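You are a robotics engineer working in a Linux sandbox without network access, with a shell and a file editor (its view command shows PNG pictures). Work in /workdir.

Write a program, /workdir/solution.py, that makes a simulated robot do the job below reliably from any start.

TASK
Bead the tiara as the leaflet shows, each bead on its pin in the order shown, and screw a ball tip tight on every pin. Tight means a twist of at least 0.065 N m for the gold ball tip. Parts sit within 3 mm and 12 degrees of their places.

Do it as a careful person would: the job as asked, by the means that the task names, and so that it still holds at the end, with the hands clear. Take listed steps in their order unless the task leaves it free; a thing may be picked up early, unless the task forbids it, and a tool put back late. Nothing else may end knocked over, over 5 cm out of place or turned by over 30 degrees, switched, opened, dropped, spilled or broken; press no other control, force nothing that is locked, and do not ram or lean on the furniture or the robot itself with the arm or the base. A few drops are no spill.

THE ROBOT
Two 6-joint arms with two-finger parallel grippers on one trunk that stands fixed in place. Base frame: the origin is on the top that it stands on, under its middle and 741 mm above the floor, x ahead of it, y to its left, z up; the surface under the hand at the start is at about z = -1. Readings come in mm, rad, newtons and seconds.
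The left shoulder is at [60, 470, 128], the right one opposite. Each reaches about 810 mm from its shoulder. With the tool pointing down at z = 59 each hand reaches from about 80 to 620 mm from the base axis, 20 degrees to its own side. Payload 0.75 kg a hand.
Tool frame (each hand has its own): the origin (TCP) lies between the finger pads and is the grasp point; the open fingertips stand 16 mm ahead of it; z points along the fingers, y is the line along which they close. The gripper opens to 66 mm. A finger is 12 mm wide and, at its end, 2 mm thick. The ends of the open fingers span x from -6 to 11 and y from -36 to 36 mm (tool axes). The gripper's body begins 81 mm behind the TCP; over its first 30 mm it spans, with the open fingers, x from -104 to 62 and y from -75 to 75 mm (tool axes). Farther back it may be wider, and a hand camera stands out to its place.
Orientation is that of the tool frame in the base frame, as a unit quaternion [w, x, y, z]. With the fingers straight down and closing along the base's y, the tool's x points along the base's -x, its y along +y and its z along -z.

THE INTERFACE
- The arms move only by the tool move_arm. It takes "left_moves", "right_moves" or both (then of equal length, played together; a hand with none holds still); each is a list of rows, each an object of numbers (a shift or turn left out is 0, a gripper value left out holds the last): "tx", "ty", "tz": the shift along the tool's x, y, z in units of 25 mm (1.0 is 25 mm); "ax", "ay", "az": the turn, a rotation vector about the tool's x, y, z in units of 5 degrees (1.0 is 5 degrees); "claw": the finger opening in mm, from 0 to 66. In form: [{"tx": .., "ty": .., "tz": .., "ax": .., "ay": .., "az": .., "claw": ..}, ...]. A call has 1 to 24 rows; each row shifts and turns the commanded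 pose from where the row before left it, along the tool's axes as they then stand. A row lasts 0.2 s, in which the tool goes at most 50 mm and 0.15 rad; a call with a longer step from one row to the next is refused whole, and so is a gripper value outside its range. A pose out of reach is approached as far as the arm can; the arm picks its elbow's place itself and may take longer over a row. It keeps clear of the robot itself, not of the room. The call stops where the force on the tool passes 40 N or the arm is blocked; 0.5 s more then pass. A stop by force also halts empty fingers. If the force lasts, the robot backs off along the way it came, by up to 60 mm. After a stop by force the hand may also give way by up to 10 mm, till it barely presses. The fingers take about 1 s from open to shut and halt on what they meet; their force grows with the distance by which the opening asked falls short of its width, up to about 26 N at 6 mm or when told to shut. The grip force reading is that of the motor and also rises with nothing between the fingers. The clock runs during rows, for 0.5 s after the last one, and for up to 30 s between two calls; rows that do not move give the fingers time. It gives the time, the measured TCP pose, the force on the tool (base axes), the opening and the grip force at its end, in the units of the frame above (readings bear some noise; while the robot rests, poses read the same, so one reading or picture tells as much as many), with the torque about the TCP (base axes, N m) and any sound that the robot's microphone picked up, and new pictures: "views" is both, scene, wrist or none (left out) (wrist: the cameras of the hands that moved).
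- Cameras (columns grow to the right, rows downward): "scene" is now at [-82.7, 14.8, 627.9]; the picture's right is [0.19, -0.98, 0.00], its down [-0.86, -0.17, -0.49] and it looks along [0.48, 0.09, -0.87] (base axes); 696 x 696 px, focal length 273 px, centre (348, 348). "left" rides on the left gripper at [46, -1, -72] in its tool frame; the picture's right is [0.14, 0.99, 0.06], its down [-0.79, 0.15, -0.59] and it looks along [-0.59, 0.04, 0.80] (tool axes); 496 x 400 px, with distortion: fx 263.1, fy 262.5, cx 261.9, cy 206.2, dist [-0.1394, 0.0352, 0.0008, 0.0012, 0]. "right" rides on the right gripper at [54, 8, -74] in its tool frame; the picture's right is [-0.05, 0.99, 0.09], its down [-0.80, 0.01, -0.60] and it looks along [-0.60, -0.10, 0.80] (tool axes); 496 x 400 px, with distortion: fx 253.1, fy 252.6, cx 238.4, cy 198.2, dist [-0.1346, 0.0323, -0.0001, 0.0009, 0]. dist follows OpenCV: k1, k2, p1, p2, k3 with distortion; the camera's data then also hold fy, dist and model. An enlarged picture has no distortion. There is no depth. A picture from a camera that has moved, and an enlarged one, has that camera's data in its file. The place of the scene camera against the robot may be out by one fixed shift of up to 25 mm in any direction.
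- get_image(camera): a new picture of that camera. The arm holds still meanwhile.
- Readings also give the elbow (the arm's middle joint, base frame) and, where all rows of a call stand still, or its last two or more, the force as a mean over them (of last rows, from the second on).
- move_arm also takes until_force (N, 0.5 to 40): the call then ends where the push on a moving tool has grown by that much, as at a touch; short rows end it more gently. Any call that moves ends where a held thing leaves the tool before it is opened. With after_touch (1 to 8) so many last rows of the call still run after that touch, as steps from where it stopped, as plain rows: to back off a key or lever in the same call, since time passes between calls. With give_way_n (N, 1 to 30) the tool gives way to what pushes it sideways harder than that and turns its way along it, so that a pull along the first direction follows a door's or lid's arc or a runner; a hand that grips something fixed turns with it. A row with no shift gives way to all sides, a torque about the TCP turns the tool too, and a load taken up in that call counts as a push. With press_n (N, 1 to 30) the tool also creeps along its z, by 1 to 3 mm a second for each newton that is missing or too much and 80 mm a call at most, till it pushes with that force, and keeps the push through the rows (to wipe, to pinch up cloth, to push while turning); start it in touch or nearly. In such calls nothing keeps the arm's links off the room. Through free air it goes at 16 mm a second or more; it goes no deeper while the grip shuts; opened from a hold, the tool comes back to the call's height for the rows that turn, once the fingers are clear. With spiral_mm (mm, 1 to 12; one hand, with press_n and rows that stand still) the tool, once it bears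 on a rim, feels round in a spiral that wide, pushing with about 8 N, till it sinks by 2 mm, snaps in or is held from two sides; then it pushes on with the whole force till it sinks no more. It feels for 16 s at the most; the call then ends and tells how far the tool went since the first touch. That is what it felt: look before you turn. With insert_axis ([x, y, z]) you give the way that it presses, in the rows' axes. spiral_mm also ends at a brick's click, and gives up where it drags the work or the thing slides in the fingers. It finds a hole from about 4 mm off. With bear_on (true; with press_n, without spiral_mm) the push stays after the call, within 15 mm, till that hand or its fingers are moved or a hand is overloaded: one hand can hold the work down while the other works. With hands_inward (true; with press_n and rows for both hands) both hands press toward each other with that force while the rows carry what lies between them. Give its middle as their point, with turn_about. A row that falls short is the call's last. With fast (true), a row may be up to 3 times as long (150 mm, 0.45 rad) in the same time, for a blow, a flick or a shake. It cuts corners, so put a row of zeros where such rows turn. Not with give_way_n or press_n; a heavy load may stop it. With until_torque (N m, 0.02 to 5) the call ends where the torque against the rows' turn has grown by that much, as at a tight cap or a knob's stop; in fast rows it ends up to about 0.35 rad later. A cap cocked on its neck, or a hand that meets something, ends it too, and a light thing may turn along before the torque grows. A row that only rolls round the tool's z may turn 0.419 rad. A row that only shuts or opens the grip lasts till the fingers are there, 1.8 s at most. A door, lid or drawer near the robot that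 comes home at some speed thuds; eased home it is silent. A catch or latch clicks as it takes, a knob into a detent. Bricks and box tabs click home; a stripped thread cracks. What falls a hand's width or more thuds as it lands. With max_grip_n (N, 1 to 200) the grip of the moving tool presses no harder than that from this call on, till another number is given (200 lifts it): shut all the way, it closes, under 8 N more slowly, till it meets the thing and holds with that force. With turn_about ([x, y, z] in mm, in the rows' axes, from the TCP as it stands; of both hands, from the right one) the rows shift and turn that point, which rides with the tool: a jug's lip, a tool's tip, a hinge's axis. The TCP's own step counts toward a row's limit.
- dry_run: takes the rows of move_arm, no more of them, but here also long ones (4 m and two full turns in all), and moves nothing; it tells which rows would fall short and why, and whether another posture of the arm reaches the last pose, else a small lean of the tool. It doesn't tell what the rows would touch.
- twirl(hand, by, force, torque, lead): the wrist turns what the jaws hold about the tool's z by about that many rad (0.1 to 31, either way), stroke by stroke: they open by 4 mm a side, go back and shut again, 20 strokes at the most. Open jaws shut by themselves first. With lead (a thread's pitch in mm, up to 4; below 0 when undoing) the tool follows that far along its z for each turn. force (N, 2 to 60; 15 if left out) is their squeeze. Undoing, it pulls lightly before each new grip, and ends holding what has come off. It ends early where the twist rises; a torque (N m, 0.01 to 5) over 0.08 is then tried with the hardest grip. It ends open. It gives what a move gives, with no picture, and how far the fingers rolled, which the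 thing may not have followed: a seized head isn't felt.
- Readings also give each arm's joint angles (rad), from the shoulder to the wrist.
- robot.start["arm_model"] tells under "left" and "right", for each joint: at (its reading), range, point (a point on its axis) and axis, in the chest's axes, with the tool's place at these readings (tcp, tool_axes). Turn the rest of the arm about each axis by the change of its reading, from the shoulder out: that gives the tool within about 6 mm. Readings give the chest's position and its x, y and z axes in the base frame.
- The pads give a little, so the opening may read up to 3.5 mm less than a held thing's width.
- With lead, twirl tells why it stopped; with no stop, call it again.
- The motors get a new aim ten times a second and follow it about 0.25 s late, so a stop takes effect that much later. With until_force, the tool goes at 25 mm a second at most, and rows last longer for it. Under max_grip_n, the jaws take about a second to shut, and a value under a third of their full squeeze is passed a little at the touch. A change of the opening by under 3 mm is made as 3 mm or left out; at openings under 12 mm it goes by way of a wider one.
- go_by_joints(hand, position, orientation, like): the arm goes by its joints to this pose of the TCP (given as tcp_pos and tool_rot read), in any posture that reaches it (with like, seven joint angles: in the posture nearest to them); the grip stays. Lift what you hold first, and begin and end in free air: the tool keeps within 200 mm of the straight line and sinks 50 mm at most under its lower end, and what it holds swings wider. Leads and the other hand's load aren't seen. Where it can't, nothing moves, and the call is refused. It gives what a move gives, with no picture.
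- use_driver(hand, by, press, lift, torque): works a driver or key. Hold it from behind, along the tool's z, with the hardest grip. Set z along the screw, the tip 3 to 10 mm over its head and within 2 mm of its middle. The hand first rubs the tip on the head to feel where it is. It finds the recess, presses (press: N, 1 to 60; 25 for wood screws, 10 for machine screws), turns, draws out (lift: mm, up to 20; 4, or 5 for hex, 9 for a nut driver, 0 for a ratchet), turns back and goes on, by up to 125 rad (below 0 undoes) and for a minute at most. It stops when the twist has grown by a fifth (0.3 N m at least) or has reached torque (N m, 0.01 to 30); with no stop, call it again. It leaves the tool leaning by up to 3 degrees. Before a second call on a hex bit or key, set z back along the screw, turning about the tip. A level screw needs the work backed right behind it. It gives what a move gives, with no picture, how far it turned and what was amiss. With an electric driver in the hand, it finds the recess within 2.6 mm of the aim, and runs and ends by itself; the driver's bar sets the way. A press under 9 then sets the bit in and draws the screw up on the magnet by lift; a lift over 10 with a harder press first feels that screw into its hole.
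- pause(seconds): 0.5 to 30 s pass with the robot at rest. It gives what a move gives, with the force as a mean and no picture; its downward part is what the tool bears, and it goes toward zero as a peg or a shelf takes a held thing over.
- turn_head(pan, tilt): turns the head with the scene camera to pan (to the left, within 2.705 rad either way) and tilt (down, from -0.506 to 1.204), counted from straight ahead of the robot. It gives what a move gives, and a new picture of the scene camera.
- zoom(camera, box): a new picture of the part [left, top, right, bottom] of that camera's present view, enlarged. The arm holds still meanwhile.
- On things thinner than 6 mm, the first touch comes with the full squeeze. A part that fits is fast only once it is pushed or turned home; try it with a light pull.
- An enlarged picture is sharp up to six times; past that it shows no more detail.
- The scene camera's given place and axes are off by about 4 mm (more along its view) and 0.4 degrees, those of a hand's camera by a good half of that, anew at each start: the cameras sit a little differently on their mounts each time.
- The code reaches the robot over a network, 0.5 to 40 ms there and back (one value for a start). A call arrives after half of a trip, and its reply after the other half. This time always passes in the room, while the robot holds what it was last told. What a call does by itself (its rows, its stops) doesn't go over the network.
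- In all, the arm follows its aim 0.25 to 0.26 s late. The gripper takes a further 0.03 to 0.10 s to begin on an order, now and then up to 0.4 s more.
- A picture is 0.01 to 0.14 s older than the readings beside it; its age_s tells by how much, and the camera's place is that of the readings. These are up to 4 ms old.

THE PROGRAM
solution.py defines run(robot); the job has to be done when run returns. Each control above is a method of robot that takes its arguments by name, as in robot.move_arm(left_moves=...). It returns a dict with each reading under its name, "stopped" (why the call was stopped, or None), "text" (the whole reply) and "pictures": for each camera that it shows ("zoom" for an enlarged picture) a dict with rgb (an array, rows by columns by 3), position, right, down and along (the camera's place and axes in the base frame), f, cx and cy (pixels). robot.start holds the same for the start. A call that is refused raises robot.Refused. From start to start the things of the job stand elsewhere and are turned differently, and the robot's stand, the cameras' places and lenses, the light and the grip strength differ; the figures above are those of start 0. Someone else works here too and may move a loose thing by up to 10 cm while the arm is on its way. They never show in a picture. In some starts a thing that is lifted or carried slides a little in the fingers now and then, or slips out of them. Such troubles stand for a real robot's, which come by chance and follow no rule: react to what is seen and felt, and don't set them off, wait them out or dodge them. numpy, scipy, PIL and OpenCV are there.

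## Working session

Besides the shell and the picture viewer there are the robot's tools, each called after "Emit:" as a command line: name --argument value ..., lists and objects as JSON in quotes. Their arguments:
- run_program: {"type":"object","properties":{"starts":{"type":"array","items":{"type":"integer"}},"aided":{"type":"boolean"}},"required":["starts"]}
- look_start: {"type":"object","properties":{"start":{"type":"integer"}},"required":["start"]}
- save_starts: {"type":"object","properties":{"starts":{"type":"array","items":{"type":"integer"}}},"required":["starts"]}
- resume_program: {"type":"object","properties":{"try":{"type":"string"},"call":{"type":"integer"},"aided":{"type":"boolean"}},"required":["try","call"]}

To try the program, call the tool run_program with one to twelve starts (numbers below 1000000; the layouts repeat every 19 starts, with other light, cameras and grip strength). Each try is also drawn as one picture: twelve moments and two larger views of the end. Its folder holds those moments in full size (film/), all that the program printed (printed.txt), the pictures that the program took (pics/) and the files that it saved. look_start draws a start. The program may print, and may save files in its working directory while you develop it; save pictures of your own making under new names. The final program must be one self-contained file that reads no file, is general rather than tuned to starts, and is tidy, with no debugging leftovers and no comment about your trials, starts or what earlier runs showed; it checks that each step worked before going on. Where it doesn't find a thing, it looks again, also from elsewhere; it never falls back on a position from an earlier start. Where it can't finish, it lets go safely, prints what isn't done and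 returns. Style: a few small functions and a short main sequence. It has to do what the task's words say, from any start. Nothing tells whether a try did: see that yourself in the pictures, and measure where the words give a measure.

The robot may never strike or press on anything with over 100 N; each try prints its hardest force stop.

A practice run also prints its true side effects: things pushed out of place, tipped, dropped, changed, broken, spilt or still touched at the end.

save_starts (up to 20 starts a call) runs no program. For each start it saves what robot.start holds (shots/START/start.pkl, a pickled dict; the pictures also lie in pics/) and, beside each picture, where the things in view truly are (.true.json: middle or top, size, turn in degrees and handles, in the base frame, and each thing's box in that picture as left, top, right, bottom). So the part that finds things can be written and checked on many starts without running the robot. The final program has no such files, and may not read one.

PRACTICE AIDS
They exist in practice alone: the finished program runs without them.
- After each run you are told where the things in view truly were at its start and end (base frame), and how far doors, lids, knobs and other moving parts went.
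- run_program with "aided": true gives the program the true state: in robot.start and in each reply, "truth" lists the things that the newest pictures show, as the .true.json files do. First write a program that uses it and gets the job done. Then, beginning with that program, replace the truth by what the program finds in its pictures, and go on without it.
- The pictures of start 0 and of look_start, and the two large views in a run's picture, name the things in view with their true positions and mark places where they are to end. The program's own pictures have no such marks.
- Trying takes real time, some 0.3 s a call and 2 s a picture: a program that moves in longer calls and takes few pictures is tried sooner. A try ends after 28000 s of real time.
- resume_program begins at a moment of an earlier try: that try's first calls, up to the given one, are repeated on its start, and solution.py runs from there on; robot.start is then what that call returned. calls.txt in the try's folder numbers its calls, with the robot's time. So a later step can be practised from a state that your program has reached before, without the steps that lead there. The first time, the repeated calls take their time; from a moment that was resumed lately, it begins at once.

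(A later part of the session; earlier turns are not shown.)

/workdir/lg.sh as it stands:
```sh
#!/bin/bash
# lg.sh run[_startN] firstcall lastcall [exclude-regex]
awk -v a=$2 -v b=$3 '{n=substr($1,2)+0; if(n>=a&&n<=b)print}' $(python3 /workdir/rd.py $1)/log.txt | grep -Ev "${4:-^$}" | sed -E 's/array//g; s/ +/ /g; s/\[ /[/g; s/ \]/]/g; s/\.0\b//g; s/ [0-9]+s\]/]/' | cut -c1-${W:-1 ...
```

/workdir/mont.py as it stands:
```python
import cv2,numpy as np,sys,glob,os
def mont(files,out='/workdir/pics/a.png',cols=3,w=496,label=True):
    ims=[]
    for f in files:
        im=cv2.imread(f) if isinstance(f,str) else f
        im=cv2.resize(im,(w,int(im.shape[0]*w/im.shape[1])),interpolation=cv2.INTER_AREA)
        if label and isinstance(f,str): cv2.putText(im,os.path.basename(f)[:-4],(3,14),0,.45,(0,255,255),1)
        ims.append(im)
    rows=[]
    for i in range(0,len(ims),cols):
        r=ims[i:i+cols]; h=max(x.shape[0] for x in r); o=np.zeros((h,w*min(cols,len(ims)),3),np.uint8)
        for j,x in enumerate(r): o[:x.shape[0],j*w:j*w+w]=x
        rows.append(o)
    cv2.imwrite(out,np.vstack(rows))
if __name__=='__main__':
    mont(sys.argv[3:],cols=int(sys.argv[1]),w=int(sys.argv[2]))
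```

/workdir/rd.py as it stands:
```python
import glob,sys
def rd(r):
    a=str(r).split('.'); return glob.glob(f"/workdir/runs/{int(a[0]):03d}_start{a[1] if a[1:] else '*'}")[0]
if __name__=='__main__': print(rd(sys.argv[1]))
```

```bash
cd /workdir && cat src/h_mount.py src/i_main.py
```

```text
# ---------------------------------------------------------------- threading and screwing

TWIST = 0.085
STANDOFF = 19


def follow_tiara(cell, view):
    """Bring the tiara's pose up to date by a close view; tells whether enough of it is seen."""
    tiara, scale = cell.tiara, view.px_per_mm(cell.tiara.pose.p + UP * 30)
    now = Pose([*tiara.pose.p[:2], cell.bench.board.p[2]], turn(UP * rotvec(tiara.pose.R)[2]))
    pose, share = best(view.fit(tiara, start, scale * np.array([2, 1.5, 1, 0.7, 0.6]), [3, 3, 0.4, 0.002, 0.002, 0.03])
                       for start in (now, view.align(tiara, now, 8)))
    if share > 0.3:
        tiara.pose = pose
    return share > 0.3


def top_in(view, cell, arm, pin, reach):
    """Where the uppermost part on a pin shows, within a reach of its place; None if it is not there."""
    kind, seat = pin.stack[-1], cell.tiara.seat(pin, len(pin.stack) - 1)
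    pose, share = best(kind.fit(view, start, [3, 3, 0.1], 0.01) for start in (Pose(seat), view.align(kind, Pose(seat), reach)))
    if share > (0.3 if kind.is_bead else 0.45) and kind.colour_shows(view, view.project(pose.p), view.px_per_mm(seat), arm.grey, expected=True):
        return pose.p


def follow_bead(cell, arm, pin, view):
    """Bring the tiara's pose up to date by the last bead on a pin."""
    bead = top_in(view, cell, arm, pin, 11) if pin.stack else None
    if bead is None:
        raise Setback(f"the {pin.name} pin is not where it was")
    cell.tiara.pull(pin, bead)


def follow_thread(cell, pin, view):
    """Bring the tiara's pose up to date by the thread of a pin; tells whether that is seen."""
    tiara, thread = cell.tiara, Thread(cell.tiara.size)
    start = view.align(thread, Pose(tiara.end(pin)), 2.5)
    pose, share = view.fit(thread, start, view.px_per_mm(start.p) * np.array([0.7, 0.5, 0.4]), [1, 1] + [0.001] * 4)
    seen = share > 0.3 and view.sample(view.hidden, view.project(pose(thread.solid))).mean() <= 60
    if seen:
        tiara.pull(pin, pose.p)
    return seen


def strokes(cell, arm, pin, seat, kind):
    """Each clear screwing stroke round a pin, as its cost, the tool's axes at its start and its angle; best first."""
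    ways = cell.bench.stances(arm, Pose(seat), 0, SCREW_GRIP - UP * (THREAD_RUN - pin.sunk), span(kind), pin, STANDOFF + 3)
    ways = sorted(((arm.chain.inverse(pose)[5] * arm.chain.sense, cost, pose) for cost, pose in ways), key=first)
    return sorted(((0.2 * max(cost for _, cost, _ in ways[i:j + 1]) - min(end[0] - start[0], 4.5) + 0.01 * (j - i), start[2].R, end[0] - start[0])
                   for i, start in enumerate(ways) for j, end in enumerate(ways)
                   if j > i + 1 and end[0] - start[0] < (j - i + 0.5) * np.radians(15)), key=first)


def mounting(cell, arm, pin, held, slip=0):
    """The axes with which a tool can put a held part on a pin, and the angle that it is free to roll from there; or None."""
    kind, tilt = held.kind, tilt_of(held.pose.axis) + slip
    seat = cell.tiara.seat(pin, len(pin.stack), kind)
    if held.crosswise or not kind.is_bead and abs(tilt) > 5:
        return None
    if not kind.is_bead:
        return next(((R, arc) for _, R, arc in strokes(cell, arm, pin, seat, kind)), None)
    rise = cell.tiara.end(pin)[2] + kind.height / 2 + STANDOFF - seat[2]
    return next(((pose.R, 0) for _, pose in cell.bench.stances(arm, Pose(seat), tilt, held.pose.p, span(kind), pin, rise)), None)


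def plan(cell, part, pin):
    """Arm, pose and opening for taking a part, and whether it can then go straight to its pin; roomy grips come first."""
    kind, spots, upright = part.kind, cell.bench.clearings(cell.arms, part), part.pose.axis[2] > 0.9
    ends = {**LEANS, "pin": 0} if upright or kind.reach > 1.2 * kind.radius else LEANS
    for slack, leeway in ((9, 0), (5, 0), (5, 3), (5, 8)):
        grips = list(holds(cell, part, range(-90, 91, 6) if kind.is_bead else range(-138, 139, 6), slack, leeway))
        grips += [] if upright else sorted(crosswise_holds(cell, part, slack, leeway), key=first)[:6]
        for _, end, (arm, pose, opening) in sorted(((cost + ends[end], end, grip) for cost, *grip in grips for end in ends), key=first):
            held = Held(part, pose)
            onward = all(mounting(cell, arm, pin, held, slip) for slip in (0, -3, 3)) if end == "pin" else placing(cell, arm, held, end, spots)
            if onward and cell.can_go(arm, pose.moved(UP * HOVER)):
                return arm, pose, opening, end == "pin"
    raise Setback(f"no hand can take the {kind.name}")


def fetch(cell, kind, pin):
    """Get a part into a hand that can put it on a pin, setting it upright or handing it over on the way if need be."""
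    part = locate(cell, kind, cell.tiara.pose(pin.foot * [1, 8, 0]))
    for _ in range(7):
        arm, pose, opening, direct = plan(cell, part, pin)
        try:
            taken = take(cell, arm, part, pose, opening)
        except Setback:
            cell.bench.shunned.append(pose)
            raise
        if taken and direct:
            return arm
        if taken:
            set_down(cell, arm)
            part = locate(cell, kind, cell.bench.loose[-1].pose.p)
    raise Setback(f"the {kind.name} cannot be brought to the {pin.name} pin")


def engagement(cell, arm, pin):
    """How far a pin's end has gone into the held part."""
    return cell.tiara.end(pin)[2] + arm.held.kind.height / 2 - arm.tool(arm.held.pose.p)[2]


def take_aim(cell, arm, pin):
    """Hover over a pin and see just where its end and the held part are; gives the angle that the hand is free to roll."""
    tiara, held, kind = cell.tiara, arm.held, arm.held.kind
    for _ in range(4):
        (R, arc), axis, end = mounting(cell, arm, pin, held) or (None, None), held.pose.axis, tiara.end(pin)
        if R is None:
            raise Setback(f"the {kind.name} is held badly for the {pin.name} pin")
        cell.go(arm, Pose(end + UP * (kind.height / 2 + STANDOFF) - R @ held.pose.p, R))
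        view = arm.look(end + UP * 4, 45 if kind.is_bead else 24)
        follow_held(arm, view)
        if not (kind.is_bead and follow_tiara(cell, view)):
            follow_bead(cell, arm, pin, view)
        if (kind.is_bead or follow_thread(cell, pin, view)) and angle(axis, held.pose.axis) < 0.12 and length(tiara.end(pin) - end) < 5:
            return arc
    raise Setback(f"the end of the {pin.name} pin is not seen well")


def enter(cell, arm, pin, nudge):
    """Lower the held part onto the end of a pin; gives the tool's pose for the moment they meet."""
    held = arm.held
    R = turn(np.cross(arm.tool.R @ held.pose.axis, UP)) @ arm.tool.R
    meeting = Pose(cell.tiara.end(pin) + UP * held.kind.height / 2 + nudge * unit(np.cross(R[:, 1], UP)) - R @ held.pose.p, R)
    for height in (10, 5.5, 3.5, 2):
        arm.glide(meeting.moved(UP * height))
    arm.glide(meeting.moved(UP * -5.5), touching=True)
    return meeting


def slide_home(cell, arm, pin, meeting):
    """Lower a bead down its pin; tells whether it went all the way."""
    kind = arm.held.kind
    way = cell.tiara.end(pin)[2] + kind.height / 2 - cell.tiara.seat(pin, len(pin.stack), kind)[2] - 1.5
    for asked, further in ((5.5, 10), (10, way)):
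        if engagement(cell, arm, pin) < asked - 3.5:
            return False
        arm.glide(meeting.moved(UP * -further), touching=True)
    return engagement(cell, arm, pin) > way - 6


def comes_along(cell, arm, pin):
    """Pull the held ball tip up a little; tells whether the beads of a pin are seen to rise with it."""
    down, before = arm.tool, arm.look(cell.tiara.end(pin), 24)
    follow_held(arm, before)
    beads = np.vstack([kind.solid + cell.tiara.seat(pin, place) for place, kind in enumerate(pin.stack)][-2:])
    beads = beads[before.sample(before.hidden, before.project(beads)) == 0]
    colours = before.sample(before.log, before.project(beads))
    for height, odds in ((6, 1.3), (9, 1.0)):
        arm.glide(down.moved(UP * height - 0.2 * height * down.R[:, 0]))
        after = arm.look(cell.tiara.end(pin), 24)
        carried = (after.camera * before.camera.inverse())(beads)
        if_left, if_carried = (length(after.sample(after.log, after.project(points)) - colours).sum() for points in (beads, carried))
        if if_left > odds * if_carried:
            return True
    return False


def start_thread(cell, arm, pin, arc):
    """Give a ball tip its first turn, and let it go if the thread has taken; tells whether it has."""
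    stroke, _ = arm.roll(min(arc, 1.3), until_torque=TWIST)
    down = arm.tool
    if not comes_along(cell, arm, pin):
        return False
    arm.glide(down, touching=True)
    arm.grip(span(arm.held.kind))
    arm.roll(-stroke)
    return True


def mount(cell, arm, pin):
    """Put the held part on a pin and let it go."""
    kind = arm.held.kind
    for nudge in (0, 0, 1.2, -1.2):
        arc = take_aim(cell, arm, pin)
        meeting = enter(cell, arm, pin, nudge)
        if slide_home(cell, arm, pin, meeting) if kind.is_bead else start_thread(cell, arm, pin, arc):
            arm.grip(span(kind))
            arm.held = None
            pin.stack.append(kind)
            return
        arm.rise(engagement(cell, arm, pin) + 8)
    raise Setback(f"the {kind.name} does not go onto the {pin.name} pin")


def sight_top(cell, arm, pin):
    return top_in(arm.look(cell.tiara.seat(pin, len(pin.stack) - 1), 22), cell, arm, pin, 7)


def is_on(cell, pin):
    """Whether the uppermost part that is thought to be on a pin is seen there from one of two sides."""
    seat = cell.tiara.seat(pin, len(pin.stack) - 1)
    return any(sight_top(cell, arm, pin) is not None for arm in circle(cell, seat, pin, 2))


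def straddle(cell, arm, pin, R):
    """Centre the open fingers on the ball tip of a pin."""
    tiara, place = cell.tiara, len(pin.stack) - 1
    seen = sight_top(cell, arm, pin)
    if seen is None:
        raise Setback(f"the ball tip is not seen on the {pin.name} pin")
    tiara.pull(pin, seen)
    goal = Pose(tiara.seat(pin, place) - R @ SCREW_GRIP, R)
    for _ in range(3):
        if length((goal.p - arm.tool.p) @ R / [1.0, 1.5, 1.8]) > 1 or angle(R[:, 0], arm.tool.R[:, 0]) > 0.1:
            arm.glide(goal)


def tighten(cell, pin):
    """Screw the ball tip of a pin down, stroke by stroke, till it has withstood the twist twice."""
    kind, seat = pin.stack[-1], cell.tiara.seat(pin, len(pin.stack) - 1)
    ways = [(cost + length(arm.tool.p - seat), arm, R, arc) for arm in cell.arms for cost, R, arc in strokes(cell, arm, pin, seat, kind)[:1]]
    if not ways:
        raise Setback(f"no hand can turn the ball tip of the {pin.name} pin")
    (_, arm, R, arc), stops = min(ways, key=first), 0
    if length(arm.tool.p - seat) > 18:
        cell.go(arm, Pose(seat + UP * HOVER - R @ SCREW_GRIP, R), span(kind))
        straddle(cell, arm, pin, R)
    for _ in range(4 + int(8 * np.pi / arc)):
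        straddle(cell, arm, pin, R)
        arm.grip(0)
        if arm.opening < 2 * kind.radius - 5:
            raise Setback(f"no ball tip is felt on the {pin.name} pin")
        stroke, stopped = arm.roll(arc, until_torque=TWIST)
        gripped, stops = abs(arm.opening - 2 * kind.radius + 1) < 2.5, (stops + 1) * stopped
        arm.grip(span(kind))
        if stops > 1 and stroke < 0.8 and gripped:
            return
        arm.roll(-stroke)
        pin.sunk = min(pin.sunk + PITCH * stroke / (2 * np.pi), THREAD_RUN)
    raise Setback(f"the ball tip of the {pin.name} pin does not get tight")


def withdraw(cell, arm):
    """Lift a hand straight up till it is clear of the floor and of any pin under it."""
    at = arm.tool.p
    tops = [end[2] + 30 for end in map(cell.tiara.end, cell.tiara.pins) if length((end - at)[:2]) < 25]
    height = max([cell.bench.floor(at)[2] + 35, *tops]) - at[2]
    if height > 3:
        arm.rise(height)


# ---------------------------------------------------------------- the job

STEPS = [("centre", "purple bead"), ("left outer", "blue bead"), ("left inner", "red bead"), ("right inner", "red bead"), ("right outer", "blue bead"),
         ("right inner", "white bead"), ("centre", "white bead"), ("left inner", "white bead"), ("centre", "red bead"), ("centre", "blue bead"),
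         ("left inner", "ball tip"), ("right inner", "ball tip"), ("right outer", "ball tip"), ("left outer", "ball tip"), ("centre", "ball tip")]


def let_go(cell):
    """Get both hands empty and clear of the work."""
    for arm in cell.arms:
        if arm.held and arm.opening < 2 * arm.held.kind.radius - 5:
            arm.held = None
        if not arm.held and arm.opening < 20:
            arm.grip(23)
        withdraw(cell, arm)
        if arm.held:
            set_down(cell, arm)
    cell.park(cell.arms)


def finish(cell, pin):
    """Check the bead just put on a pin, or tighten its ball tip; then lift the hand clear."""
    arm = min(cell.arms, key=lambda arm: length(arm.tool.p - cell.tiara.end(pin)))
    if not pin.stack[-1].is_bead:
        tighten(cell, pin)
    elif sight_top(cell, arm, pin) is None:
        raise Setback(f"the {pin.stack[-1].name} is not seen on the {pin.name} pin")
    for arm in cell.arms:
        withdraw(cell, arm)


def do_step(cell, pin, kind):
    """Put a part on a pin for good; after a setback, look afresh and try again."""
    below, offered, cell.bench.shunned = list(pin.stack), False, []
    for attempt in range(8):
        try:
            if attempt:
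                let_go(cell)
                pin.stack = below + [kind] * offered
                cell.survey()
            if not (offered and is_on(cell, pin)):
                pin.stack, pin.sunk = list(below), 0.0
                arm, offered = fetch(cell, kind, pin), True
                mount(cell, arm, pin)
            return finish(cell, pin)
        except Setback as setback:
            print(f"{kind.name} for the {pin.name} pin: {setback}")
    raise Setback("it was tried too often")


def run(robot):
    cell, left = Cell(robot), list(STEPS)
    try:
        cell.get_ready()
        while left:
            name, kind = left[0]
            do_step(cell, next(pin for pin in cell.tiara.pins if pin.name == name), cell.kinds[kind])
            left.pop(0)
    except (Setback, robot.Refused) as setback:
        print(f"Stopped: {setback}")
    try:
        let_go(cell)
    except (Setback, robot.Refused) as setback:
        print(f"The hands are not put away: {setback}")
    print("Not done: " + ", ".join(f"{kind} on the {name} pin" for name, kind in left) if left else "The tiara is finished.")
```

```bash
cd /workdir && cat src/f_cell.py src/g_pick.py
```

```text
# ---------------------------------------------------------------- finding things and getting the arms true

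class Cell:
    """The robot at its bench."""

    def __init__(self, robot):
        self.robot, self.bench, self.arms = robot, Bench(), [Arm(robot, side) for side in ("left", "right")]
        self.tiara, self.lens, self.head, self.grey = self.bench.tiara, None, None, np.zeros(2)

    def travel(self, arm, goal, opening=None):
        """Take an arm through free air to the given joint angles."""
        for _ in range(2):
            path = self.bench.route(arm, goal)
            if path is None:
                raise Setback(f"there is no free way for the {arm.side} arm")
            arm.follow(path, opening=opening)
            if abs(arm.q - goal).max() < 0.06:
                return
        raise Setback(f"the {arm.side} arm falls short of its goal")

    def park(self, arms):
        for arm in arms:
            if abs(arm.q - arm.park).max() > 0.06:
                self.travel(arm, arm.park)

    def can_go(self, arm, pose):
        goal = arm.chain.inverse(pose)
        return goal is not None and self.bench.route(arm, goal) is not None

    def go(self, arm, pose, opening=None):
        """Take a tool to a pose in free air, with the other arm out of the way."""
        goal = arm.chain.inverse(pose)
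        if goal is None:
            raise Setback(f"a pose is out of the {arm.side} arm's reach")
        self.park(other for other in self.arms if other is not arm)
        self.travel(arm, goal, opening)

    def gets_to(self, arm, pose, opening=None):
        """Go to a pose that can be done without; tells whether that worked."""
        try:
            self.go(arm, pose, opening)
        except Setback:
            return False
        return True

    def overlook(self, point, radius):
        return enlarge(self.robot, "scene", self.lens, self.head, np.array(point, float), radius)

    def find_kit(self):
        """Find tiara and leaflet from the head; gives the view that shows them."""
        for pan in (0.0, 0.4, -0.4):
            self.lens = self.robot.turn_head(pan=pan, tilt=1.1)["pictures"]["scene"]
            self.head = camera_of(self.lens)
            view, tiara = self.overlook([400, 300 * pan, 60], 380), self.tiara
            starts = [view.align(tiara, Pose([290, 300 * pan, z]), 180) for z in (-40, 5, 50)]
            pose, share = best(view.fit(tiara, view.align(tiara, start.moved(0, UP * yaw), 12), [4, 4, 3, 2, 2], [20, 20, 20, 0.005, 0.005, 0.05])
                               for start in starts for yaw in (-0.2, -0.1, 0, 0.1, 0.2))
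            if share > 0.55:
                self.grey = tiara.grey(view, pose)
                self.bench.home = self.bench.kit = tiara.pose = Pose(view.at_height(view.project(pose.p), 5), pose.R)
                self.find_leaflet(view)
                return view
        raise Setback("the tiara is not seen")

    def find_leaflet(self, view):
        leaflet, near = self.bench.leaflet, self.tiara.pose * Pose([150, -10, -9])
        starts = [view.align(leaflet, near.moved(UP * z, UP * yaw), 90) for z in (-15, 15) for yaw in (-0.12, -0.04, 0.04, 0.12)]
        pose, share = best(view.fit(leaflet, start, [12, 8, 6, 4, 3, 2], [30, 30, 15, 0.005, 0.01, 0.1]) for start in starts)
        leaflet.pose = Pose(view.at_height(view.project(pose.p), near.p[2]), pose.R) if share > 0.55 else near * Pose([-40, 0, 0])

    def true_eye(self, arm):
        """Find where a hand's camera sits from the sight of its open fingers, unless they have been seen well already."""
        if arm.eye_share < 0.8:
            view, fingers = enlarge(self.robot, arm.side, arm.lens, arm.eye, np.array([3.0, 0, 0]), 45), Fingers(arm.opening)
            starts = [view.align(fingers, Pose(arm.eye.axis * depth), 8, arm.eye.R.T[:2]) for depth in range(-12, 13, 3)]
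            pose, share = best(view.fit(fingers, start, [8, 8, 6, 4, 3, 2], [5, 5, 5, 0.001, 0.001, 0.001]) for start in starts)
            if share > arm.eye_share:
                arm.eye, arm.eye_share = pose.inverse() * arm.eye, share

    def sight_tiara(self, arm, doubt):
        """The tiara's pose per unit of size in the axes of a hand's camera, or None; doubt is in mm."""
        tiara = self.tiara
        view = arm.look(tiara.pose([-15, 0, 20]), 100 + doubt)
        starts = [view.align(tiara, tiara.pose.moved(UP * z * doubt), 10 + 1.5 * doubt) for z in (-0.5, 0, 0.5)]
        pose, share = best(view.fit(tiara, view.align(tiara, start.moved(0, UP * yaw * (doubt + 20)), 6), [6, 6, 4, 4, 3, 2, 2], [15] * 3 + [0.06] * 3)
                           for start in starts for yaw in (-0.002, 0, 0.002))
        if share > 0.55:
            arm.grey, seen = tiara.grey(view, pose), view.camera.inverse() * pose
            return Pose(seen.p / tiara.size, seen.R)

    def solve(self, sightings, near):
        """Find the tiara's pose and size and each joint's offset, so that all sightings agree."""
        def unpack(x):
            return Pose(x[:3], turn(UP * x[3])), x[4], dict(zip(self.arms, x[5:].reshape(2, 6)))

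        def misses(x):
            pose, size, offsets = unpack(x)
            told = [arm.nominal.pose(q + offsets[arm]) * arm.eye * Pose(seen.p * size, seen.R) for arm, q, seen in sightings]
            return np.r_[(x - prior) / doubt, np.ravel([np.r_[(t([-30, 0, 20]) - pose([-30, 0, 20])) / 0.6, rotvec(t.R @ pose.R.T) / 0.006] for t in told])]

        prior = np.r_[near.p, rotvec(near.R)[2], 1, np.zeros(12)]
        doubt = np.r_[25, 25, 10, 0.015, 0.05, np.radians([0.8, 0.8, 0.8, 3, 2, 5] * 2)]
        rough = least_squares(misses, prior, x_scale=doubt, loss="soft_l1", f_scale=2, max_nfev=30)
        self.tiara.pose, self.tiara.size, offsets = unpack(least_squares(misses, rough.x, x_scale=doubt, loss="cauchy", f_scale=3, max_nfev=15).x)
        self.bench.home = self.bench.kit = self.tiara.pose
        for arm in self.arms:
            arm.chain = Chain(self.robot.start, arm.side, offsets[arm])

    def viewpoints(self, arm):
        """Poses from which a hand sees the tiara, each as unlike the earlier ones as can be."""
        poses = []
        for gap, lean, tilt, yaw in product((190, 140), (0, -0.35, 0.35), (0, -15, 15, -30, 30), range(0, 360, 30)):
            R = pointing_down(yaw, tilt) @ turn([lean, 0, 0])
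            poses.append(Pose(self.tiara.pose([-15, 0, 20]) - R @ [-25, 0, gap], R))
        poses = [(pose, arm.chain.inverse(pose.moved(pose.axis * -10), SPARE)) for pose in poses if self.bench.room(arm, pose) > 25]
        poses = [(pose, q * [3, 3, 3, 1, 1, 0.5]) for pose, q in poses if q is not None and abs(q[5]) < 2.6]
        apart = np.full(len(poses), np.inf)
        for _ in range(min(len(poses), 14)):
            pose, q = poses[apart.argmax()]
            apart = np.minimum(apart, [length(other - q) for _, other in poses])
            yield pose

    def calibrate(self):
        """Look at the tiara from many sides with both hands, to learn where the hands truly are."""
        sightings, near = [], self.tiara.pose
        for arm in self.arms:
            count = 0
            self.true_eye(arm)
            for pose in self.viewpoints(arm):
                if count < 8 and self.gets_to(arm, pose):
                    self.true_eye(arm)
                    seen = self.sight_tiara(arm, 40 / (1 + 2 * count))
                    if seen:
                        sightings, count = sightings + [(arm, arm.q, seen)], count + 1
                        self.solve(sightings, near)
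            if count < 4:
                raise Setback(f"the {arm.side} hand does not see the tiara well enough")

    def get_ready(self):
        """Find the kit, true up hands and head on the tiara, and find the loose parts."""
        for arm in self.arms:
            arm.follow([arm.park], opening=66)
        view = self.find_kit()
        self.calibrate()
        self.true_head(view)
        self.survey()

    def true_head(self, view):
        tiara = self.tiara
        starts = [view.align(tiara, tiara.pose.moved(view.camera.axis * depth), 40) for depth in (-25, 0, 25)]
        pose, _ = best(view.fit(tiara, start, [4, 4, 3, 2, 2], [20, 20, 20, 0.003, 0.003, 0.01]) for start in starts)
        view.camera = self.head = self.head.moved(tiara.pose.p - pose.p)
        self.find_leaflet(view)
        self.kinds = {name: Kind(name, tiara.size) for name in KINDS}

    def parts_in(self, view, point, grey, kinds, expected=False):
        """Strength, pixel and likely place of each loose part that a view shows."""
        view.hide([self.bench.leaflet.pose(self.bench.leaflet.solid), *self.tiara.worn()])
        for kind in kinds:
            for strength, pixel in kind.spots(view, point, grey, expected):
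                above = view.at_height(pixel, self.tiara.pose.p[2] + kind.radius)
                place = view.at_height(pixel, self.bench.floor(above)[2] + kind.radius)
                if self.bench.is_open(place):
                    yield strength, pixel, Part(kind, place)

    def check_tiara(self):
        """See from the head whether the tiara has been moved, and follow it if so."""
        tiara, view = self.tiara, self.overlook(self.tiara.pose.p, 200)
        starts = [tiara.pose] + [view.align(tiara, tiara.pose.moved(0, UP * yaw), 120) for yaw in (-0.3, -0.15, 0, 0.15, 0.3)]
        pose, share = best(view.fit(tiara, view.align(tiara, start, 8), [4, 4, 3, 2, 2], [20, 20, 0.1, 0.002, 0.002, 0.1]) for start in starts)
        if share > 0.55 and length(pose.p - tiara.pose.p) > 5:
            self.bench.kit = tiara.pose = pose

    def survey(self):
        """Find the loose parts from the head."""
        self.park(self.arms)
        self.check_tiara()
        found = []
        for point in product((110, 360), (-280, 10, 300), [0]):
            found += self.parts_in(self.overlook(point, 165), np.array(point), self.grey, self.kinds.values())
        self.bench.loose = []
        for _, _, part in sorted(found, key=lambda seen: -seen[0]):
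            if all(length(part.pose.p - other.pose.p) > 11 for other in self.bench.loose):
                self.bench.loose.append(part)


# ---------------------------------------------------------------- picking up and setting down

SCREW_GRIP = np.array([1.0, 0, 9.3])
LEANS = {0: 8, 8: 10, 16: 13, None: 30}  # the cost of setting a part down at each lean (degrees), or just as it lay


class Held(Part):
    """A part as it sits in the fingers of a tool that takes it at a pose: they centre it, and square it if they can."""

    def __init__(self, part, tool):
        inside = tool.inverse() * part.pose
        axis = inside.axis * (-1 if part.kind.is_bead and inside.axis[2] > 0 else 1)
        super().__init__(part.kind, inside.p * [1, 0, 1])
        self.crosswise, self.tilt_as_taken = abs(axis[1]) > 0.35, tilt_of(tool.R[2])
        self.pose.R = inside.R if self.crosswise else pointing_down(0, tilt_of(axis)).T


def pinch(part, slant):
    """Where the middle of a part is to sit in the axes of a tool that is so many degrees off the vertical."""
    below = (part.kind.depth(part.pose.axis) - 2 - 4 * np.sin(np.radians(slant))) / np.cos(np.radians(min(slant, 70)))
    return np.array([3.3 if part.kind.is_bead or slant > 3 else SCREW_GRIP[0], 0, np.clip(15 - below, 9, 12)])


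def span(kind):
    """The opening with which the fingers come and go."""
    return 2 * kind.radius + 9


def tilt_of(axis):
    """The tilt in degrees that a tool needs to have an axis, given in its own axes, upright."""
    return np.degrees(np.arctan2(axis[0], -axis[2]))


def watch(cell, arm, part):
    """Take a close view of a loose part and learn from it; tells whether it is there."""
    view, at = arm.look(part.pose.p, 30), part.pose.p
    seen = [(length(other.pose.p - at), pixel) for _, pixel, other in cell.parts_in(view, at, arm.grey, [part.kind], expected=True)]
    if part.kind.colour_shows(view, view.project(at), view.px_per_mm(at), arm.grey, expected=True):
        seen.append((10, view.project(at)))
    return any(off < 25 and part.learn(view, pixel) for off, pixel in sorted(seen, key=first))


def lookouts(cell, point, gap, subject):
    """The handier arm that can look at a point from a gap beyond its fingers, with cost and pose of each way to do it."""
    for arm in sorted(cell.arms, key=lambda arm: length(arm.chain.shoulder - point) - 60 * (abs(arm.q - arm.park).max() > 0.06)):
        ways = [(cost + abs(tilt + 15) / 15, pose) for tilt in (-30, -15, 0, 38)
                for cost, pose in cell.bench.stances(arm, Pose(point), tilt, np.array([3.3, 0, gap]), 45, subject, rise=0)]
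        if ways:
            return arm, sorted(ways, key=first)
    return None, []


def circle(cell, point, subject, count, gap=68):
    """Take a hand to so many lookouts on different sides of a point, one after the other."""
    (arm, ways), rays = lookouts(cell, point, gap, subject), []
    ways = [(cost, pose, unit(point - pose(arm.eye.p))) for cost, pose in ways]
    while ways and len(rays) < count:
        ways.sort(key=lambda way: way[0] + sum(15 * max(0.8 - angle(way[2], other), 0) for other in rays))
        _, pose, ray = ways.pop(0)
        if cell.gets_to(arm, pose, 45):
            rays.append(ray)
            yield arm


def inspect(cell, part):
    """Look at a part from several sides, till it is clear how it lies; tells whether it is there."""
    part.sightings, part.likeness, misses = [], 0.0, 0
    for arm in circle(cell, part.pose.p, part, 5):
        misses += not watch(cell, arm, part)
        if len(part.sightings) > 1 and part.likeness > 0.52 and part.lead > 0.2 or misses > 1 + len(part.sightings):
            break
    return len(part.sightings) > 1 and part.likeness > 0.52


def suspects(cell, kind, near):
    """Parts of a kind: those known, then those that the head sees anew, then those that the hands' cameras find."""
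    for again in (False, True):
        if again:
            cell.survey()
        yield from sorted((part for part in cell.bench.loose if part.kind is kind), key=lambda part: length(part.pose.p - near))
    for point in sorted(product(range(50, 540, 120), range(-420, 421, 120), [0]), key=lambda point: length(point - cell.tiara.pose.p)):
        point = cell.bench.floor(np.array(point, float))
        for arm in circle(cell, point, None, 1, gap=150):
            for strength, _, part in list(cell.parts_in(arm.look(point, 105), point, arm.grey, [kind], expected=True)):
                if strength > 0.3 and all(length(part.pose.p - other.pose.p) > 12 for other in cell.bench.loose):
                    cell.bench.loose.append(part)
                    yield part


def locate(cell, kind, near):
    """A loose part of a kind, with its pose known from close by."""
    for part in suspects(cell, kind, near):
        if inspect(cell, part):
            return part
        cell.bench.loose.remove(part)
    raise Setback(f"no {kind.name} is found")


def holds(cell, part, tilts, slack=9, leeway=0):
    """Cost, arm, pose and opening of ways to take a part so that its axis has one of the tilts against the tool."""
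    kind, opening = part.kind, 2 * part.kind.radius + slack
    sites = [part.pose] + [Pose(part.pose.p, standing(-part.pose.axis))] * kind.is_bead
    for arm, site, tilt in product(cell.arms, sites, tilts):
        point = pinch(part, abs(abs(tilt) - np.degrees(angle(site.axis, UP))))
        for cost, pose in cell.bench.stances(arm, site, tilt, point, opening, part, leeway=leeway)[:1]:
            yield cost + abs(tilt) / 15, arm, pose, opening


def crosswise_holds(cell, part, slack, leeway):
    """The same for taking a lying part by its ends, or askew."""
    opening = 2 * part.kind.reach + slack + 1
    for arm, tilt in product(cell.arms, (0, 12, -12, 24, -24, 36, -36)):
        for cost, pose in cell.bench.stances(arm, Pose(part.pose.p), tilt, pinch(part, abs(tilt)), opening, part, leeway=leeway):
            along = abs(pose.R[:, 1] @ part.pose.axis)
            if along > 0.4:
                yield cost + abs(tilt) / 15 + 20 * (1 - along), arm, pose, opening


def take(cell, arm, part, pose, opening):
    """Pick a part up with the tool at about the given pose; tells whether it lay as planned and was taken."""
    planned, kind = part.pose, part.kind
    cell.go(arm, pose.moved(UP * HOVER), opening)
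    if not watch(cell, arm, part):
        raise Setback(f"the {kind.name} is not where it was seen")
    agreement = part.pose.axis @ planned.axis
    if (abs(agreement) if kind.is_bead else agreement) < np.cos(0.17) or length(part.pose.p - planned.p) > 4:
        return False
    pose = pose.moved(part.pose.p - planned.p)
    arm.glide(pose.moved(UP * 9))
    arm.glide(pose, touching=True)
    arm.grip(0)
    arm.held = Held(part, arm.tool)
    cell.bench.loose.remove(part)
    arm.rise(HOVER)
    check_hold(arm)
    return True


def check_hold(arm):
    kind = arm.held.kind
    if arm.opening < 2 * kind.radius - 5:
        arm.held = None
        raise Setback(f"the {kind.name} is not in the fingers")


def follow_held(arm, view):
    """Bring the pose of the held part in the fingers up to date, and mark it as hiding."""
    check_hold(arm)
    kind, tool = arm.held.kind, arm.tool
    now, doubts = tool * arm.held.pose, ([1, 0.7, 1.5], 0.06 if kind.is_bead else 0.01)
    pose, share = best(kind.fit(view, start, *doubts) for start in (now, view.align(kind, now, 5, np.array([UP, tool.R[:, 1] * 0.2]))))
    fits = [(pose, share + 0.2)] + [kind.fit(view, pose.moved(0, tool.R[:, 1] * slip), *doubts) for slip in (-0.45, -0.22, 0.22, 0.45)]
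    pose, share = best((pose, share + 0.3 * kind.marks_show(view, pose)) for pose, share in fits)
    if share > 0.5:
        arm.held.pose = tool.inverse() * pose
    view.hide([(tool * arm.held.pose)(kind.solid * 1.05)])


def headroom(held, R):
    """How high the middle of a held part is when it, or a fingertip before it, comes to the floor."""
    return UP * max(held.kind.depth(R @ held.pose.axis), 1 - ((Fingers.END - held.pose.p) @ R[2]).min())


def placing(cell, arm, held, lean, spots, handy=True):
    """A pose of the tool that has a held part at a lean on one of the spots, handy for the next grip; or None."""
    if held.crosswise and lean is not None:
        return None
    tilt = held.tilt_as_taken if lean is None else tilt_of(held.pose.axis) - np.sign(held.pose.axis[0]) * lean
    middle = headroom(held, pointing_down(0, tilt))
    for spot in spots:
        for _, pose in cell.bench.stances(arm, Pose(spot + middle), tilt, held.pose.p, 2 * held.kind.reach + 9, held):
            lying = Part(held.kind, spot + middle)
            lying.pose.R = standing(pose.R @ held.pose.axis)
            if lean is not None or not handy or lying.pose.axis[2] < -0.7 or any(holds(cell, lying, (0, 54, -54, 66, -66))):
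                return pose


def set_down(cell, arm):
    """Set the held part down where both hands can reach it, upright if that can be done."""
    part, spots = arm.held, cell.bench.clearings(cell.arms, None)
    poses = (placing(cell, arm, part, lean, spots, handy) for handy in (True, False) for lean in LEANS)
    pose = next(filter(None, poses), None)
    if pose is None:
        raise Setback(f"there is no place to set the {part.kind.name} down")
    cell.go(arm, pose.moved(UP * HOVER))
    follow_held(arm, arm.look(arm.tool(part.pose.p), 25))
    middle = pose(part.pose.p)
    pose = pose.moved(cell.bench.floor(middle) + headroom(part, pose.R) - middle)
    arm.glide(pose.moved(UP * 7))
    arm.glide(pose, touching=True)
    arm.grip(arm.opening + 10)
    arm.held = None
    cell.bench.loose.append(Part(part.kind, arm.tool(part.pose.p)))
    arm.rise(HOVER)
```

```bash
cd /workdir && cat log.py dbg.py pv.py; W=170 ./lg.sh 36.43 560 720
```

```text
def L(*a):
    with open('log.txt', 'a') as f: _print(f"[{CALLS[0]} v{_N[0]-1} {time.time()-T0:.0f}s]", *a, file=f)
_print = print
def print(*a, **k):
    _print(f"[{CALLS[0]}]", *a, **k); L('!!', *a); SETBACKS.append(a)
    if SETBACKS.count(a) > 2: raise SystemExit('same setback thrice')
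SETBACKS = []
T0 = time.time()
def hook_robot(robot):
    def wrap(name):
        f = getattr(robot, name)
        def g(**k):
            CALLS[0] += 1; r = f(**k)
            if name == 'zoom': TRUTH[0] = r.get('truth')
            if name == 'move_arm':
                e = extra(r)
                if r['stopped'] and 'torque grew' not in r['stopped'] or any(w in e for w in ('reach', 'short', 'sound', 'thud', 'click', 'crack')): L('   reply:', e[:260])
            return r
        return g
    class R:
        start, Refused = robot.start, robot.Refused
    for n in ('zoom', 'move_arm', 'turn_head', 'pause'): setattr(R, n, staticmethod(wrap(n)))
    return R
def true_of(name, p):
    ts = [t for t in TRUTH[0] or [] if t['name'].endswith(name) and length(np.subtract(t['centre'], p)) < 30]
    t = min(ts, key=lambda t: length(np.subtract(t['centre'], p)), default=None)
    return t and f"true{np.subtract(t['centre'], p).round(1)} tilt {t.get('tilt')} yaw {t['yaw']}"
def azel(a): return f"lean {np.degrees(angle(a, UP)):.0f} az {np.degrees(np.arctan2(a[1], a[0])):.0f}"
def W(name, after, before=None):
    f = globals()[name]
    def g(*a, **k):
        b = before(*a, **k) if before else None
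        r = f(*a, **k); after(r, b, *a, **k); return r
    globals()[name] = g
_learn = Part.learn
def _ln(self, view, pixel):
    r = _learn(self, view, pixel)
    if r:
        L('  learn', self.kind.name[:4], f"{FIT[0]:.2f}", self.pose.p.round(1), azel(self.pose.axis), f"lead {self.lead:.2f}", true_of(self.kind.name, self.pose.p))
    else: L('  NO FIT', f"{FIT[0]:.2f}")
    return r
Part.learn = _ln
W('watch', lambda r, b, cell, arm, part: r or L('  NOT SEEN', part.kind.name, part.pose.p, true_of(part.kind.name, part.pose.p)))
W('plan', lambda r, b, cell, part, pin: L(' plan', r[0].side, f"tilt {tilt_of(r[1].R[2]):.0f} phi {tilt_of(Held(part, r[1]).pose.axis):.0f} open {r[2]:.0f}", 'direct' if r[3] else 'stage', 'CROSS' * bool(Held(part, r[1]).crosswise)))
W('take', lambda r, b, cell, arm, *a: L(' take', r, r and (arm.held.pose.p.round(1), arm.opening, arm.reply[arm.side + '_grip_force'])))
W('follow_held', lambda r, b, arm, view: L(f"  held {FIT[0]:.2f}", arm.held.pose.p.round(1), 'moved', (arm.held.pose.p - b).round(1), azel(arm.tool.R @ arm.held.pose.axis), true_of(arm.held.kind.name, arm.tool(arm.held.pose.p))), lambda arm, view: arm.held.pose.p)
W('follow_tiara', lambda r, b, cell, view: L(f"  tiara {FIT[0]:.2f} moved", (cell.tiara.pose.p - b.p).round(1), f"{np.degrees(rotvec(cell.tiara.pose.R @ b.R.T)[2]):.1f}", true_of('band', cell.tiara.pose(np.array([-15, 0, 46]) * cell.tiara.size))), lambda cell, view: cell.tiara.pose)
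W('set_down', lambda r, b, cell, arm: L(' set down', cell.bench.loose[-1].pose.p.round(1), azel(arm.tool.R @ b.pose.axis)), lambda cell, arm: arm.held)
W('enter', lambda r, b, cell, arm, pin, nudge: L('  enter', nudge, 'misses', *[m.round(1) for m in MISS[-3:]], 'F', arm.reply[arm.side + '_contact_force']))
W('slide_home', lambda r, b, cell, arm, pin, m: L('  slide', r, *[m.round(1) for m in MISS[-2:]], 'F', arm.reply[arm.side + '_contact_force']))
W('start_thread', lambda r, b, cell, arm, pin, m: L('  start', r, 'off', (b(arm.held.pose.p) - cell.tiara.seat(pin, len(pin.stack), arm.held.kind)).round(1) @ np.eye(3)), lambda cell, arm, pin, m: arm.tool)
W('sight_top', lambda r, b, cell, arm, pin: L('  top', None if r is None else ((r - cell.tiara.seat(pin, len(pin.stack) - 1)).round(1), 'in tool', arm.tool.inverse()(r).round(1)), f"{FIT[0]:.2f}", true_of(pin.stack[-1].name, cell.tiara.seat(pin, len(pin.stack) - 1))))
W('follow_bead', lambda r, b, cell, arm, pin, view: L(f"  bead {FIT[0]:.2f} moved", (cell.tiara.end(pin) - b).round(1)), lambda cell, arm, pin, view: cell.tiara.end(pin))
W('follow_thread', lambda r, b, cell, pin, view: L(f"  thread {r} th {LASTFIT[0]:.2f} moved", (cell.tiara.end(pin) - b).round(1), true_of('band', cell.tiara.pose(np.array([-15, 0, 46]) * cell.tiara.size))), lambda cell, pin, view: cell.tiara.end(pin))
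W('comes_along', lambda r, b, cell, arm, pin: L('  along', r, (arm.tool.p - b).round(1), 'F', arm.reply[arm.side + '_contact_force'], true_of('band', cell.tiara.pose(np.array([-15, 0, 46]) * cell.tiara.size))), lambda cell, arm, pin: arm.tool.p)
LASTFIT = [0]; _vf = View.fit
def _vfit(*a):
    r = _vf(*a); LASTFIT[0] = r[1]; return r
View.fit = _vfit
W('do_step', lambda *a: None, lambda cell, pin, kind: (L('STEP', kind.name, pin.name), pickle.dump(dict(state(cell), stacks=[[k.name for k in p.stack] for p in cell.tiara.pins], head=(cell.head.p, cell.head.R), lens=cell.lens, grey=cell.grey, kit=(cell.bench.kit.p, cell.bench.kit.R),
  loose=[(p.kind.name, p.pose.p) for p in cell.bench.loose], aims=[a.aim for a in cell.arms], step=(pin.name, kind.name)), open(f'step{CALLS[0]}.pkl', 'wb'))))
MISS, FIT = [], [0]
_best = best
def best(fits):
    r = _best(fits); FIT[0] = r[1]; return r
_glide = Arm.glide
def _gl(self, goal, *a, **k):
    _glide(self, goal, *a, **k); MISS.append(self.tool.p - goal.p)
Arm.glide = _gl
_roll = Arm.roll
def _rl(self, by, **k):
    p = self.tool.p; r = _roll(self, by, **k)
    if by > 0: L(f"  stroke {np.degrees(r[0]):.0f}/{np.degrees(by):.0f}", 'STOP' * r[1], 'drift', (self.tool.p - p).round(1), 'w', self.opening, 'F', self.reply[self.side + '_contact_force'], 'T', self.reply[self.side + '_torque'][2])
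    return r
Arm.roll = _rl
_survey = Cell.survey
def _sur(self):
    _survey(self); pickle.dump(state(self), open('state.pkl', 'wb')); L('survey', [(p.kind.name[:4], *p.pose.p.round().astype(int).tolist()) for p in self.bench.loose])
Cell.survey = _sur
_cal = Cell.calibrate
def _cl(self):
    _cal(self); L('calibrated', self.tiara.pose.p, round(self.tiara.size, 3), *[np.degrees(a.nominal.at - a.chain.at).round(1) for a in self.arms])
Cell.calibrate = _cl
_run = run
def run(robot):
    pickle.dump(robot.start, open('start.pkl', 'wb')); _run(hook_robot(robot)); L('END')


# ---- development only
import pickle, time, os, sys
TRUTH = [None]; CALLS = [0]
np.set_printoptions(precision=2, suppress=True, linewidth=170)
_N = [0]
def _save(view, tag, **k):
    n = f"v{_N[0]:03d}_{tag}"; _N[0] += 1; view.name = n
    pic = dict(view.pic); cv2.imwrite(n + ".png", pic.pop("rgb")[:, :, ::-1])
    pic.update(k, cam=(view.camera.p, view.camera.R), hidden=np.packbits(view.hidden > 0)); pickle.dump(pic, open(n + ".pkl", "wb"))
_vi = View.__init__
def _vinit(self, picture, camera): _vi(self, picture, camera); self.pic = picture
View.__init__ = _vinit
_look = Arm.look
def _lk(self, point, radius):
    v = _look(self, point, radius)
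    _save(v, self.side[0] + '_' + sys._getframe(1).f_code.co_name, q=self.q, side=self.side, opening=self.opening, tool=(self.tool.p, self.tool.R), eye=(self.eye.p, self.eye.R), point=point, grey=self.grey,
          held=self.held and (self.held.kind.name, self.held.pose.p, self.held.pose.R), truth=TRUTH[0], caller=sys._getframe(1).f_code.co_name, tiara=(CELL.tiara.pose.p, CELL.tiara.pose.R, CELL.tiara.size, [[k.name for k in p.stack] for p in CELL.tiara.pins]))
    return v
Arm.look = _lk
_ci = Cell.__init__
def _cinit(self, robot):
    global CELL
    CELL = self; _ci(self, robot)
Cell.__init__ = _cinit
_ov = Cell.overlook
def _over(self, point, radius):
    v = _ov(self, point, radius); _save(v, "s", point=point); return v
Cell.overlook = _over
def state(c):
    return dict(tiara=(c.tiara.pose.p.tolist(), rotvec(c.tiara.pose.R).tolist(), float(c.tiara.size)), leaflet=(c.bench.leaflet.pose.p.tolist(), rotvec(c.bench.leaflet.pose.R).tolist()),
                arms=[((a.nominal.at - a.chain.at).tolist(), a.eye.p.tolist(), rotvec(a.eye.R).tolist(), a.grey.tolist()) for a in c.arms])
def restore(c, s):
    P = lambda p, r: Pose(p, turn(r))
    c.tiara.pose, c.tiara.size, c.bench.leaflet.pose = P(*s["tiara"][:2]), s["tiara"][2], P(*s["leaflet"])
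    c.bench.kit = c.bench.home = c.tiara.pose
    for a, (o, p, r, g) in zip(c.arms, s["arms"]): a.chain, a.eye, a.grey = Chain(c.robot.start, a.side, np.array(o)), P(p, r), np.array(g)
def resumed(robot, startfile, statefile):
    now = robot.start; s = pickle.load(open(startfile, 'rb')); s.update({k: v for k, v in now.items() if k != 'pictures'}); robot.start = s
    c = Cell(robot); restore(c, pickle.load(open(statefile, 'rb'))); c.kinds = {name: Kind(name, c.tiara.size) for name in KINDS}
    return c
def show(arm,tag):
    r=arm.reply; s=arm.side; print(tag,'tool',arm.tool.p,'roll',round(arm.q[5],2),'open',arm.opening,'grip',r[s+'_grip_force'],'F',r[s+'_contact_force'],'T',r[s+'_torque'],'t',r['time'])
def extra(r): return ' | '.join(l for l in r['text'].split('\n') if not l.startswith(('left_','right_','chest','head','time')))
from rd import rd
import sys,glob,cv2,numpy as np
from mont import mont
run=rd(sys.argv[1])
ims=[]
for n in sys.argv[2:]:
    f=glob.glob(f'{run}/v{int(n):03d}_*.png')[0]; im=cv2.imread(f)
    im=(255*(im/255.)**0.7).astype(np.uint8); im=cv2.resize(im,(372,300)) if im.shape[0]!=im.shape[1] else cv2.resize(im,(300,300))
    im=cv2.copyMakeBorder(im,0,0,0,372-im.shape[1],cv2.BORDER_CONSTANT)
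    cv2.putText(im,f.split('/')[-1][:-4],(3,14),0,0.5,(0,255,255),1); ims.append(im)
while len(ims)%4: ims.append(ims[0]*0)
cv2.imwrite('/workdir/pics/a.png',np.vstack([np.hstack(ims[i:i+4]) for i in range(0,len(ims),4)]))
[560 v129] top (([-0.3, -0.4, -0.]), 'in tool', ([0.5, -0.3, 8.1])) 0.77 true[-1.5 -1.4 -1.7] tilt 0 yaw -170
[562 v129] stroke 18/270 STOP drift [-0.5 -0. 0.1] w 13.9 F [0.1, -2.8, -0.3] T -0.01
[564 v129] STEP ball tip left outer
[568 v130] learn ball 0.68 [183.5 137. 13.3] lean 0 az 0 lead 0.32 true[-3.5 3. 0.7] tilt 0 yaw -27
[570 v131] learn ball 0.85 [182.9 138.9 16.1] lean 0 az 0 lead 0.83 true[-2.9 1.1 -2.1] tilt 0 yaw -27
[570 v131] plan left tilt 0 phi 0 open 24 direct 
[572 v132] learn ball 0.80 [183.1 138.7 16.1] lean 0 az 0 lead 0.98 true[-3.1 1.3 -2.1] tilt 0 yaw -27
[576 v132] take True (([1.1, 0. , 8.5]), 14, 32.9)
[578 v133] held 1.04 [0.4 0.1 8.5] moved [-0.8 0.1 0.] lean 0 az 94 true[-2. 0.7 -2.8] tilt 1 yaw 138
[578 v133] bead 0.75 moved [-4.8 -1.9 0.]
[578 v133] thread True th 0.88 moved [0.1 0.6 0.] true[-4.5 -0.3 -2.6] tilt 0 yaw -86
[583 v133] enter 0 misses [0.4 0.6 -0.9] [0.4 0.9 -1.3] [0.6 0.2 3.2] F [-0.5, 2, 10.3]
[584 v133] stroke 74/74 drift [0.9 -0.8 -0.1] w 13.9 F [0.7, 0.3, 7.4] T 0.01
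[585 v134] held 1.09 [0.5 0.3 9.8] moved [0.1 0.2 1.3] lean 1 az 138 true[-3. 0.9 -1.1] tilt 0 yaw 70
[589 v136] along False [-1. -2.3 6.8] F [2.6, -5.7, -5.6] true[-6.5 -2.3 1.4] tilt 4 yaw -86
[589 v136] start False off [0.5 0.1 -0.6]
[592 v137] held 0.81 [0.1 0.3 10.9] moved [-0.4 0. 1.1] lean 26 az -90 true[-1.7 0.1 -1.2] tilt 9 yaw 155
[592 v137] bead 0.50 moved [1.2 4.6 0.]
[592 v137] thread True th 0.63 moved [0.3 0.2 0.] true[-6.9 -4.4 3.4] tilt 6 yaw -90
[592 v137] !! ball tip for the left outer pin: the ball tip is held badly for the left outer pin
[594 v138] held 1.04 [-0.1 0.4 11.3] moved [-0.2 0.1 0.4] lean 0 az 124 true[-3.2 -0.1 -0.6] tilt 17 yaw 97
[598 v138] set down [349.9 20. 29.1] lean 0 az -156
[606 v145] survey [('yell', 335, -206, 17), ('ball', 349, 19, 29), ('ball', 418, -120, 16), ('gree', 207, 287, 18)]
[608 v146] top None 0.16 None
[610 v147] top None 0.32 None
[612 v148] learn ball 0.83 [347.4 17.3 29.4] lean 0 az 0 lead 0.57 true[-2.4 1.7 -1.4] tilt 0 yaw 96
[614 v149] learn ball 0.83 [347.4 18.4 30.6] lean 0 az 0 lead 1.10 true[-2.4 0.6 -2.6] tilt 0 yaw 96
[614 v149] plan left tilt 0 phi 0 open 24 direct 
[616 v150] learn ball 0.83 [347.7 18.3 30.5] lean 0 az 0 lead 1.49 true[-2.7 0.7 -2.5] tilt 0 yaw 96
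[620 v150] take True (([1.8, 0. , 8.5]), 13.9, 33.2)
[622 v151] held 1.03 [1.5 0.1 8.8] moved [-0.3 0.1 0.3] lean 0 az -93 true[-2. 1.5 -2.1] tilt 1 yaw 170
[622 v151] bead 0.40 moved [1.2 -1.2 0.]
[622 v151] thread True th 0.64 moved [-0.9 1.2 0.] true[-6.9 -4.3 3.4] tilt 6 yaw -90
[627 v151] enter 0 misses [0.2 -0.3 -0.2] [-0.2 -0.8 0.6] [-0.8 -0.6 5.5] F [-3, 2.9, 15.6]
[628 v151] stroke 74/74 drift [0.9 0.1 -1.9] w 13.2 F [-1.5, 0.5, 11.7] T 0
[629 v152] held 0.68 [1.5 -0.7 5.1] moved [-0. -0.8 -3.7] lean 1 az 94 true[-2.5 2.1 -3.6] tilt 10 yaw 82
[633 v154] along True [0.4 -1.1 8.] F [0.7, -3.5, -4.2] true[-11.9 -0.3 9.4] tilt 10 yaw -94
[636 v154] start True off [0. -0.6 6.7]
[638 v155] top (([5.1, 3.5, 0.]), 'in tool', ([0.6, -1.9, 8.3])) 0.50 true[2.5 0. 5.2] tilt 7 yaw 85
[643 v155] stroke 175/270 STOP drift [1.7 -0.9 1.7] w 12.5 F [0, 1.8, 0.7] T -0.03
[646 v156] top None 0.35 true[-6.6 5.5 9.6] tilt 8 yaw -107
[646 v156] !! ball tip for the left outer pin: the ball tip is not seen on the left outer pin
[655 v163] survey [('whit', 287, 205, 17), ('whit', 203, 162, 17), ('yell', 334, -204, 17), ('blue', 192, 139, 16), ('whit', 239, 187, 17), ('red ', 231, 200, 18), ('ball
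[657 v164] top None 0.15 None
[659 v165] top None 0.08 None
[661 v166] NOT SEEN ball tip [329.97 234.93 15.98] None
[663 v167] NOT SEEN ball tip [329.97 234.93 15.98] None
[665 v168] NOT SEEN ball tip [281.34 218.78 15.98] None
[667 v169] NOT SEEN ball tip [281.34 218.78 15.98] None
[669 v170] learn ball 0.66 [194.6 183.2 15.4] lean 105 az 88 lead 0.08 true[-2.6 2.8 0.6] tilt 90 yaw -178
[671 v171] learn ball 0.67 [193.7 183.7 17.9] lean 91 az 92 lead 0.24 true[-1.7 2.3 -1.9] tilt 90 yaw -178
[671 v171] plan left tilt 19 phi -72 open 24 stage 
[674 v172] learn ball 0.61 [193.7 184.1 18.4] lean 89 az 92 lead 0.11 true[-1.7 1.9 -2.4] tilt 90 yaw -178
[678 v172] take True (([3.6, 0. , 10.6]), 13.4, 33.2)
[681 v173] held 0.76 [1.3 -0.8 8.9] moved [-2.3 -0.8 -1.6] lean 16 az -134 true[-4.8 -1.4 -3.4] tilt 132 yaw -73
[685 v173] set down [348.2 19.6 32.5] lean 16 az -138
[687 v174] learn ball 0.56 [348.4 17.9 44.6] lean 84 az 62 lead 0.10 true[-2.4 1.1 -3.6] tilt 139 yaw -75
[689 v175] learn ball 0.39 [349.9 3.7 33.8] lean 0 az 0 lead 0.26 true[-7.9 0.3 7.2] tilt 139 yaw -77
[689 v175] plan left tilt 0 phi 0 open 24 direct 
[691 v176] learn ball 0.56 [345.2 3.9 40.7] lean 0 az 0 lead 0.09 true[-3.2 0.1 0.3] tilt 139 yaw -77
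[691 v176] take False False
[691 v176] plan left tilt 0 phi 0 open 24 direct 
[693 v177] learn ball 0.52 [344.5 3.2 41.4] lean 0 az 0 lead 0.09 true[-2.5 0.8 -0.4] tilt 139 yaw -77
[697 v177] take True (([4.4, -0. , 9.7]), 13.4, 33.2)
[700 v178] held 0.37 [4.4 -0. 9.7] moved [0. 0. 0.] lean 1 az 102 true[-0. 9.5 -0.6] tilt 117 yaw 145
[700 v178] !! ball tip for the left outer pin: the left outer pin is not where it was
[702 v179] held 0.40 [4.4 -0. 9.7] moved [0. 0. 0.] lean 0 az 128 true[4.9 3.4 -0.3] tilt 134 yaw 82
[706 v179] set down [349.4 19.4 29.2] lean 0 az -58
[714 v186] survey [('whit', 387, 24, 29), ('whit', 417, -57, 17), ('yell', 334, -204, 17), ('blue', 446, -72, 16), ('blue', 417, 62, 16), ('ball', 384, 58, 29), ('red ', 
[716 v187] top None 0.07 None
[718 v188] top None 0.09 None
[720 v189] learn ball 0.58 [383.1 56.4 29.7] lean 101 az 165 lead 0.09 true[-3.1 1.6 -1.7] tilt 139 yaw -164
```

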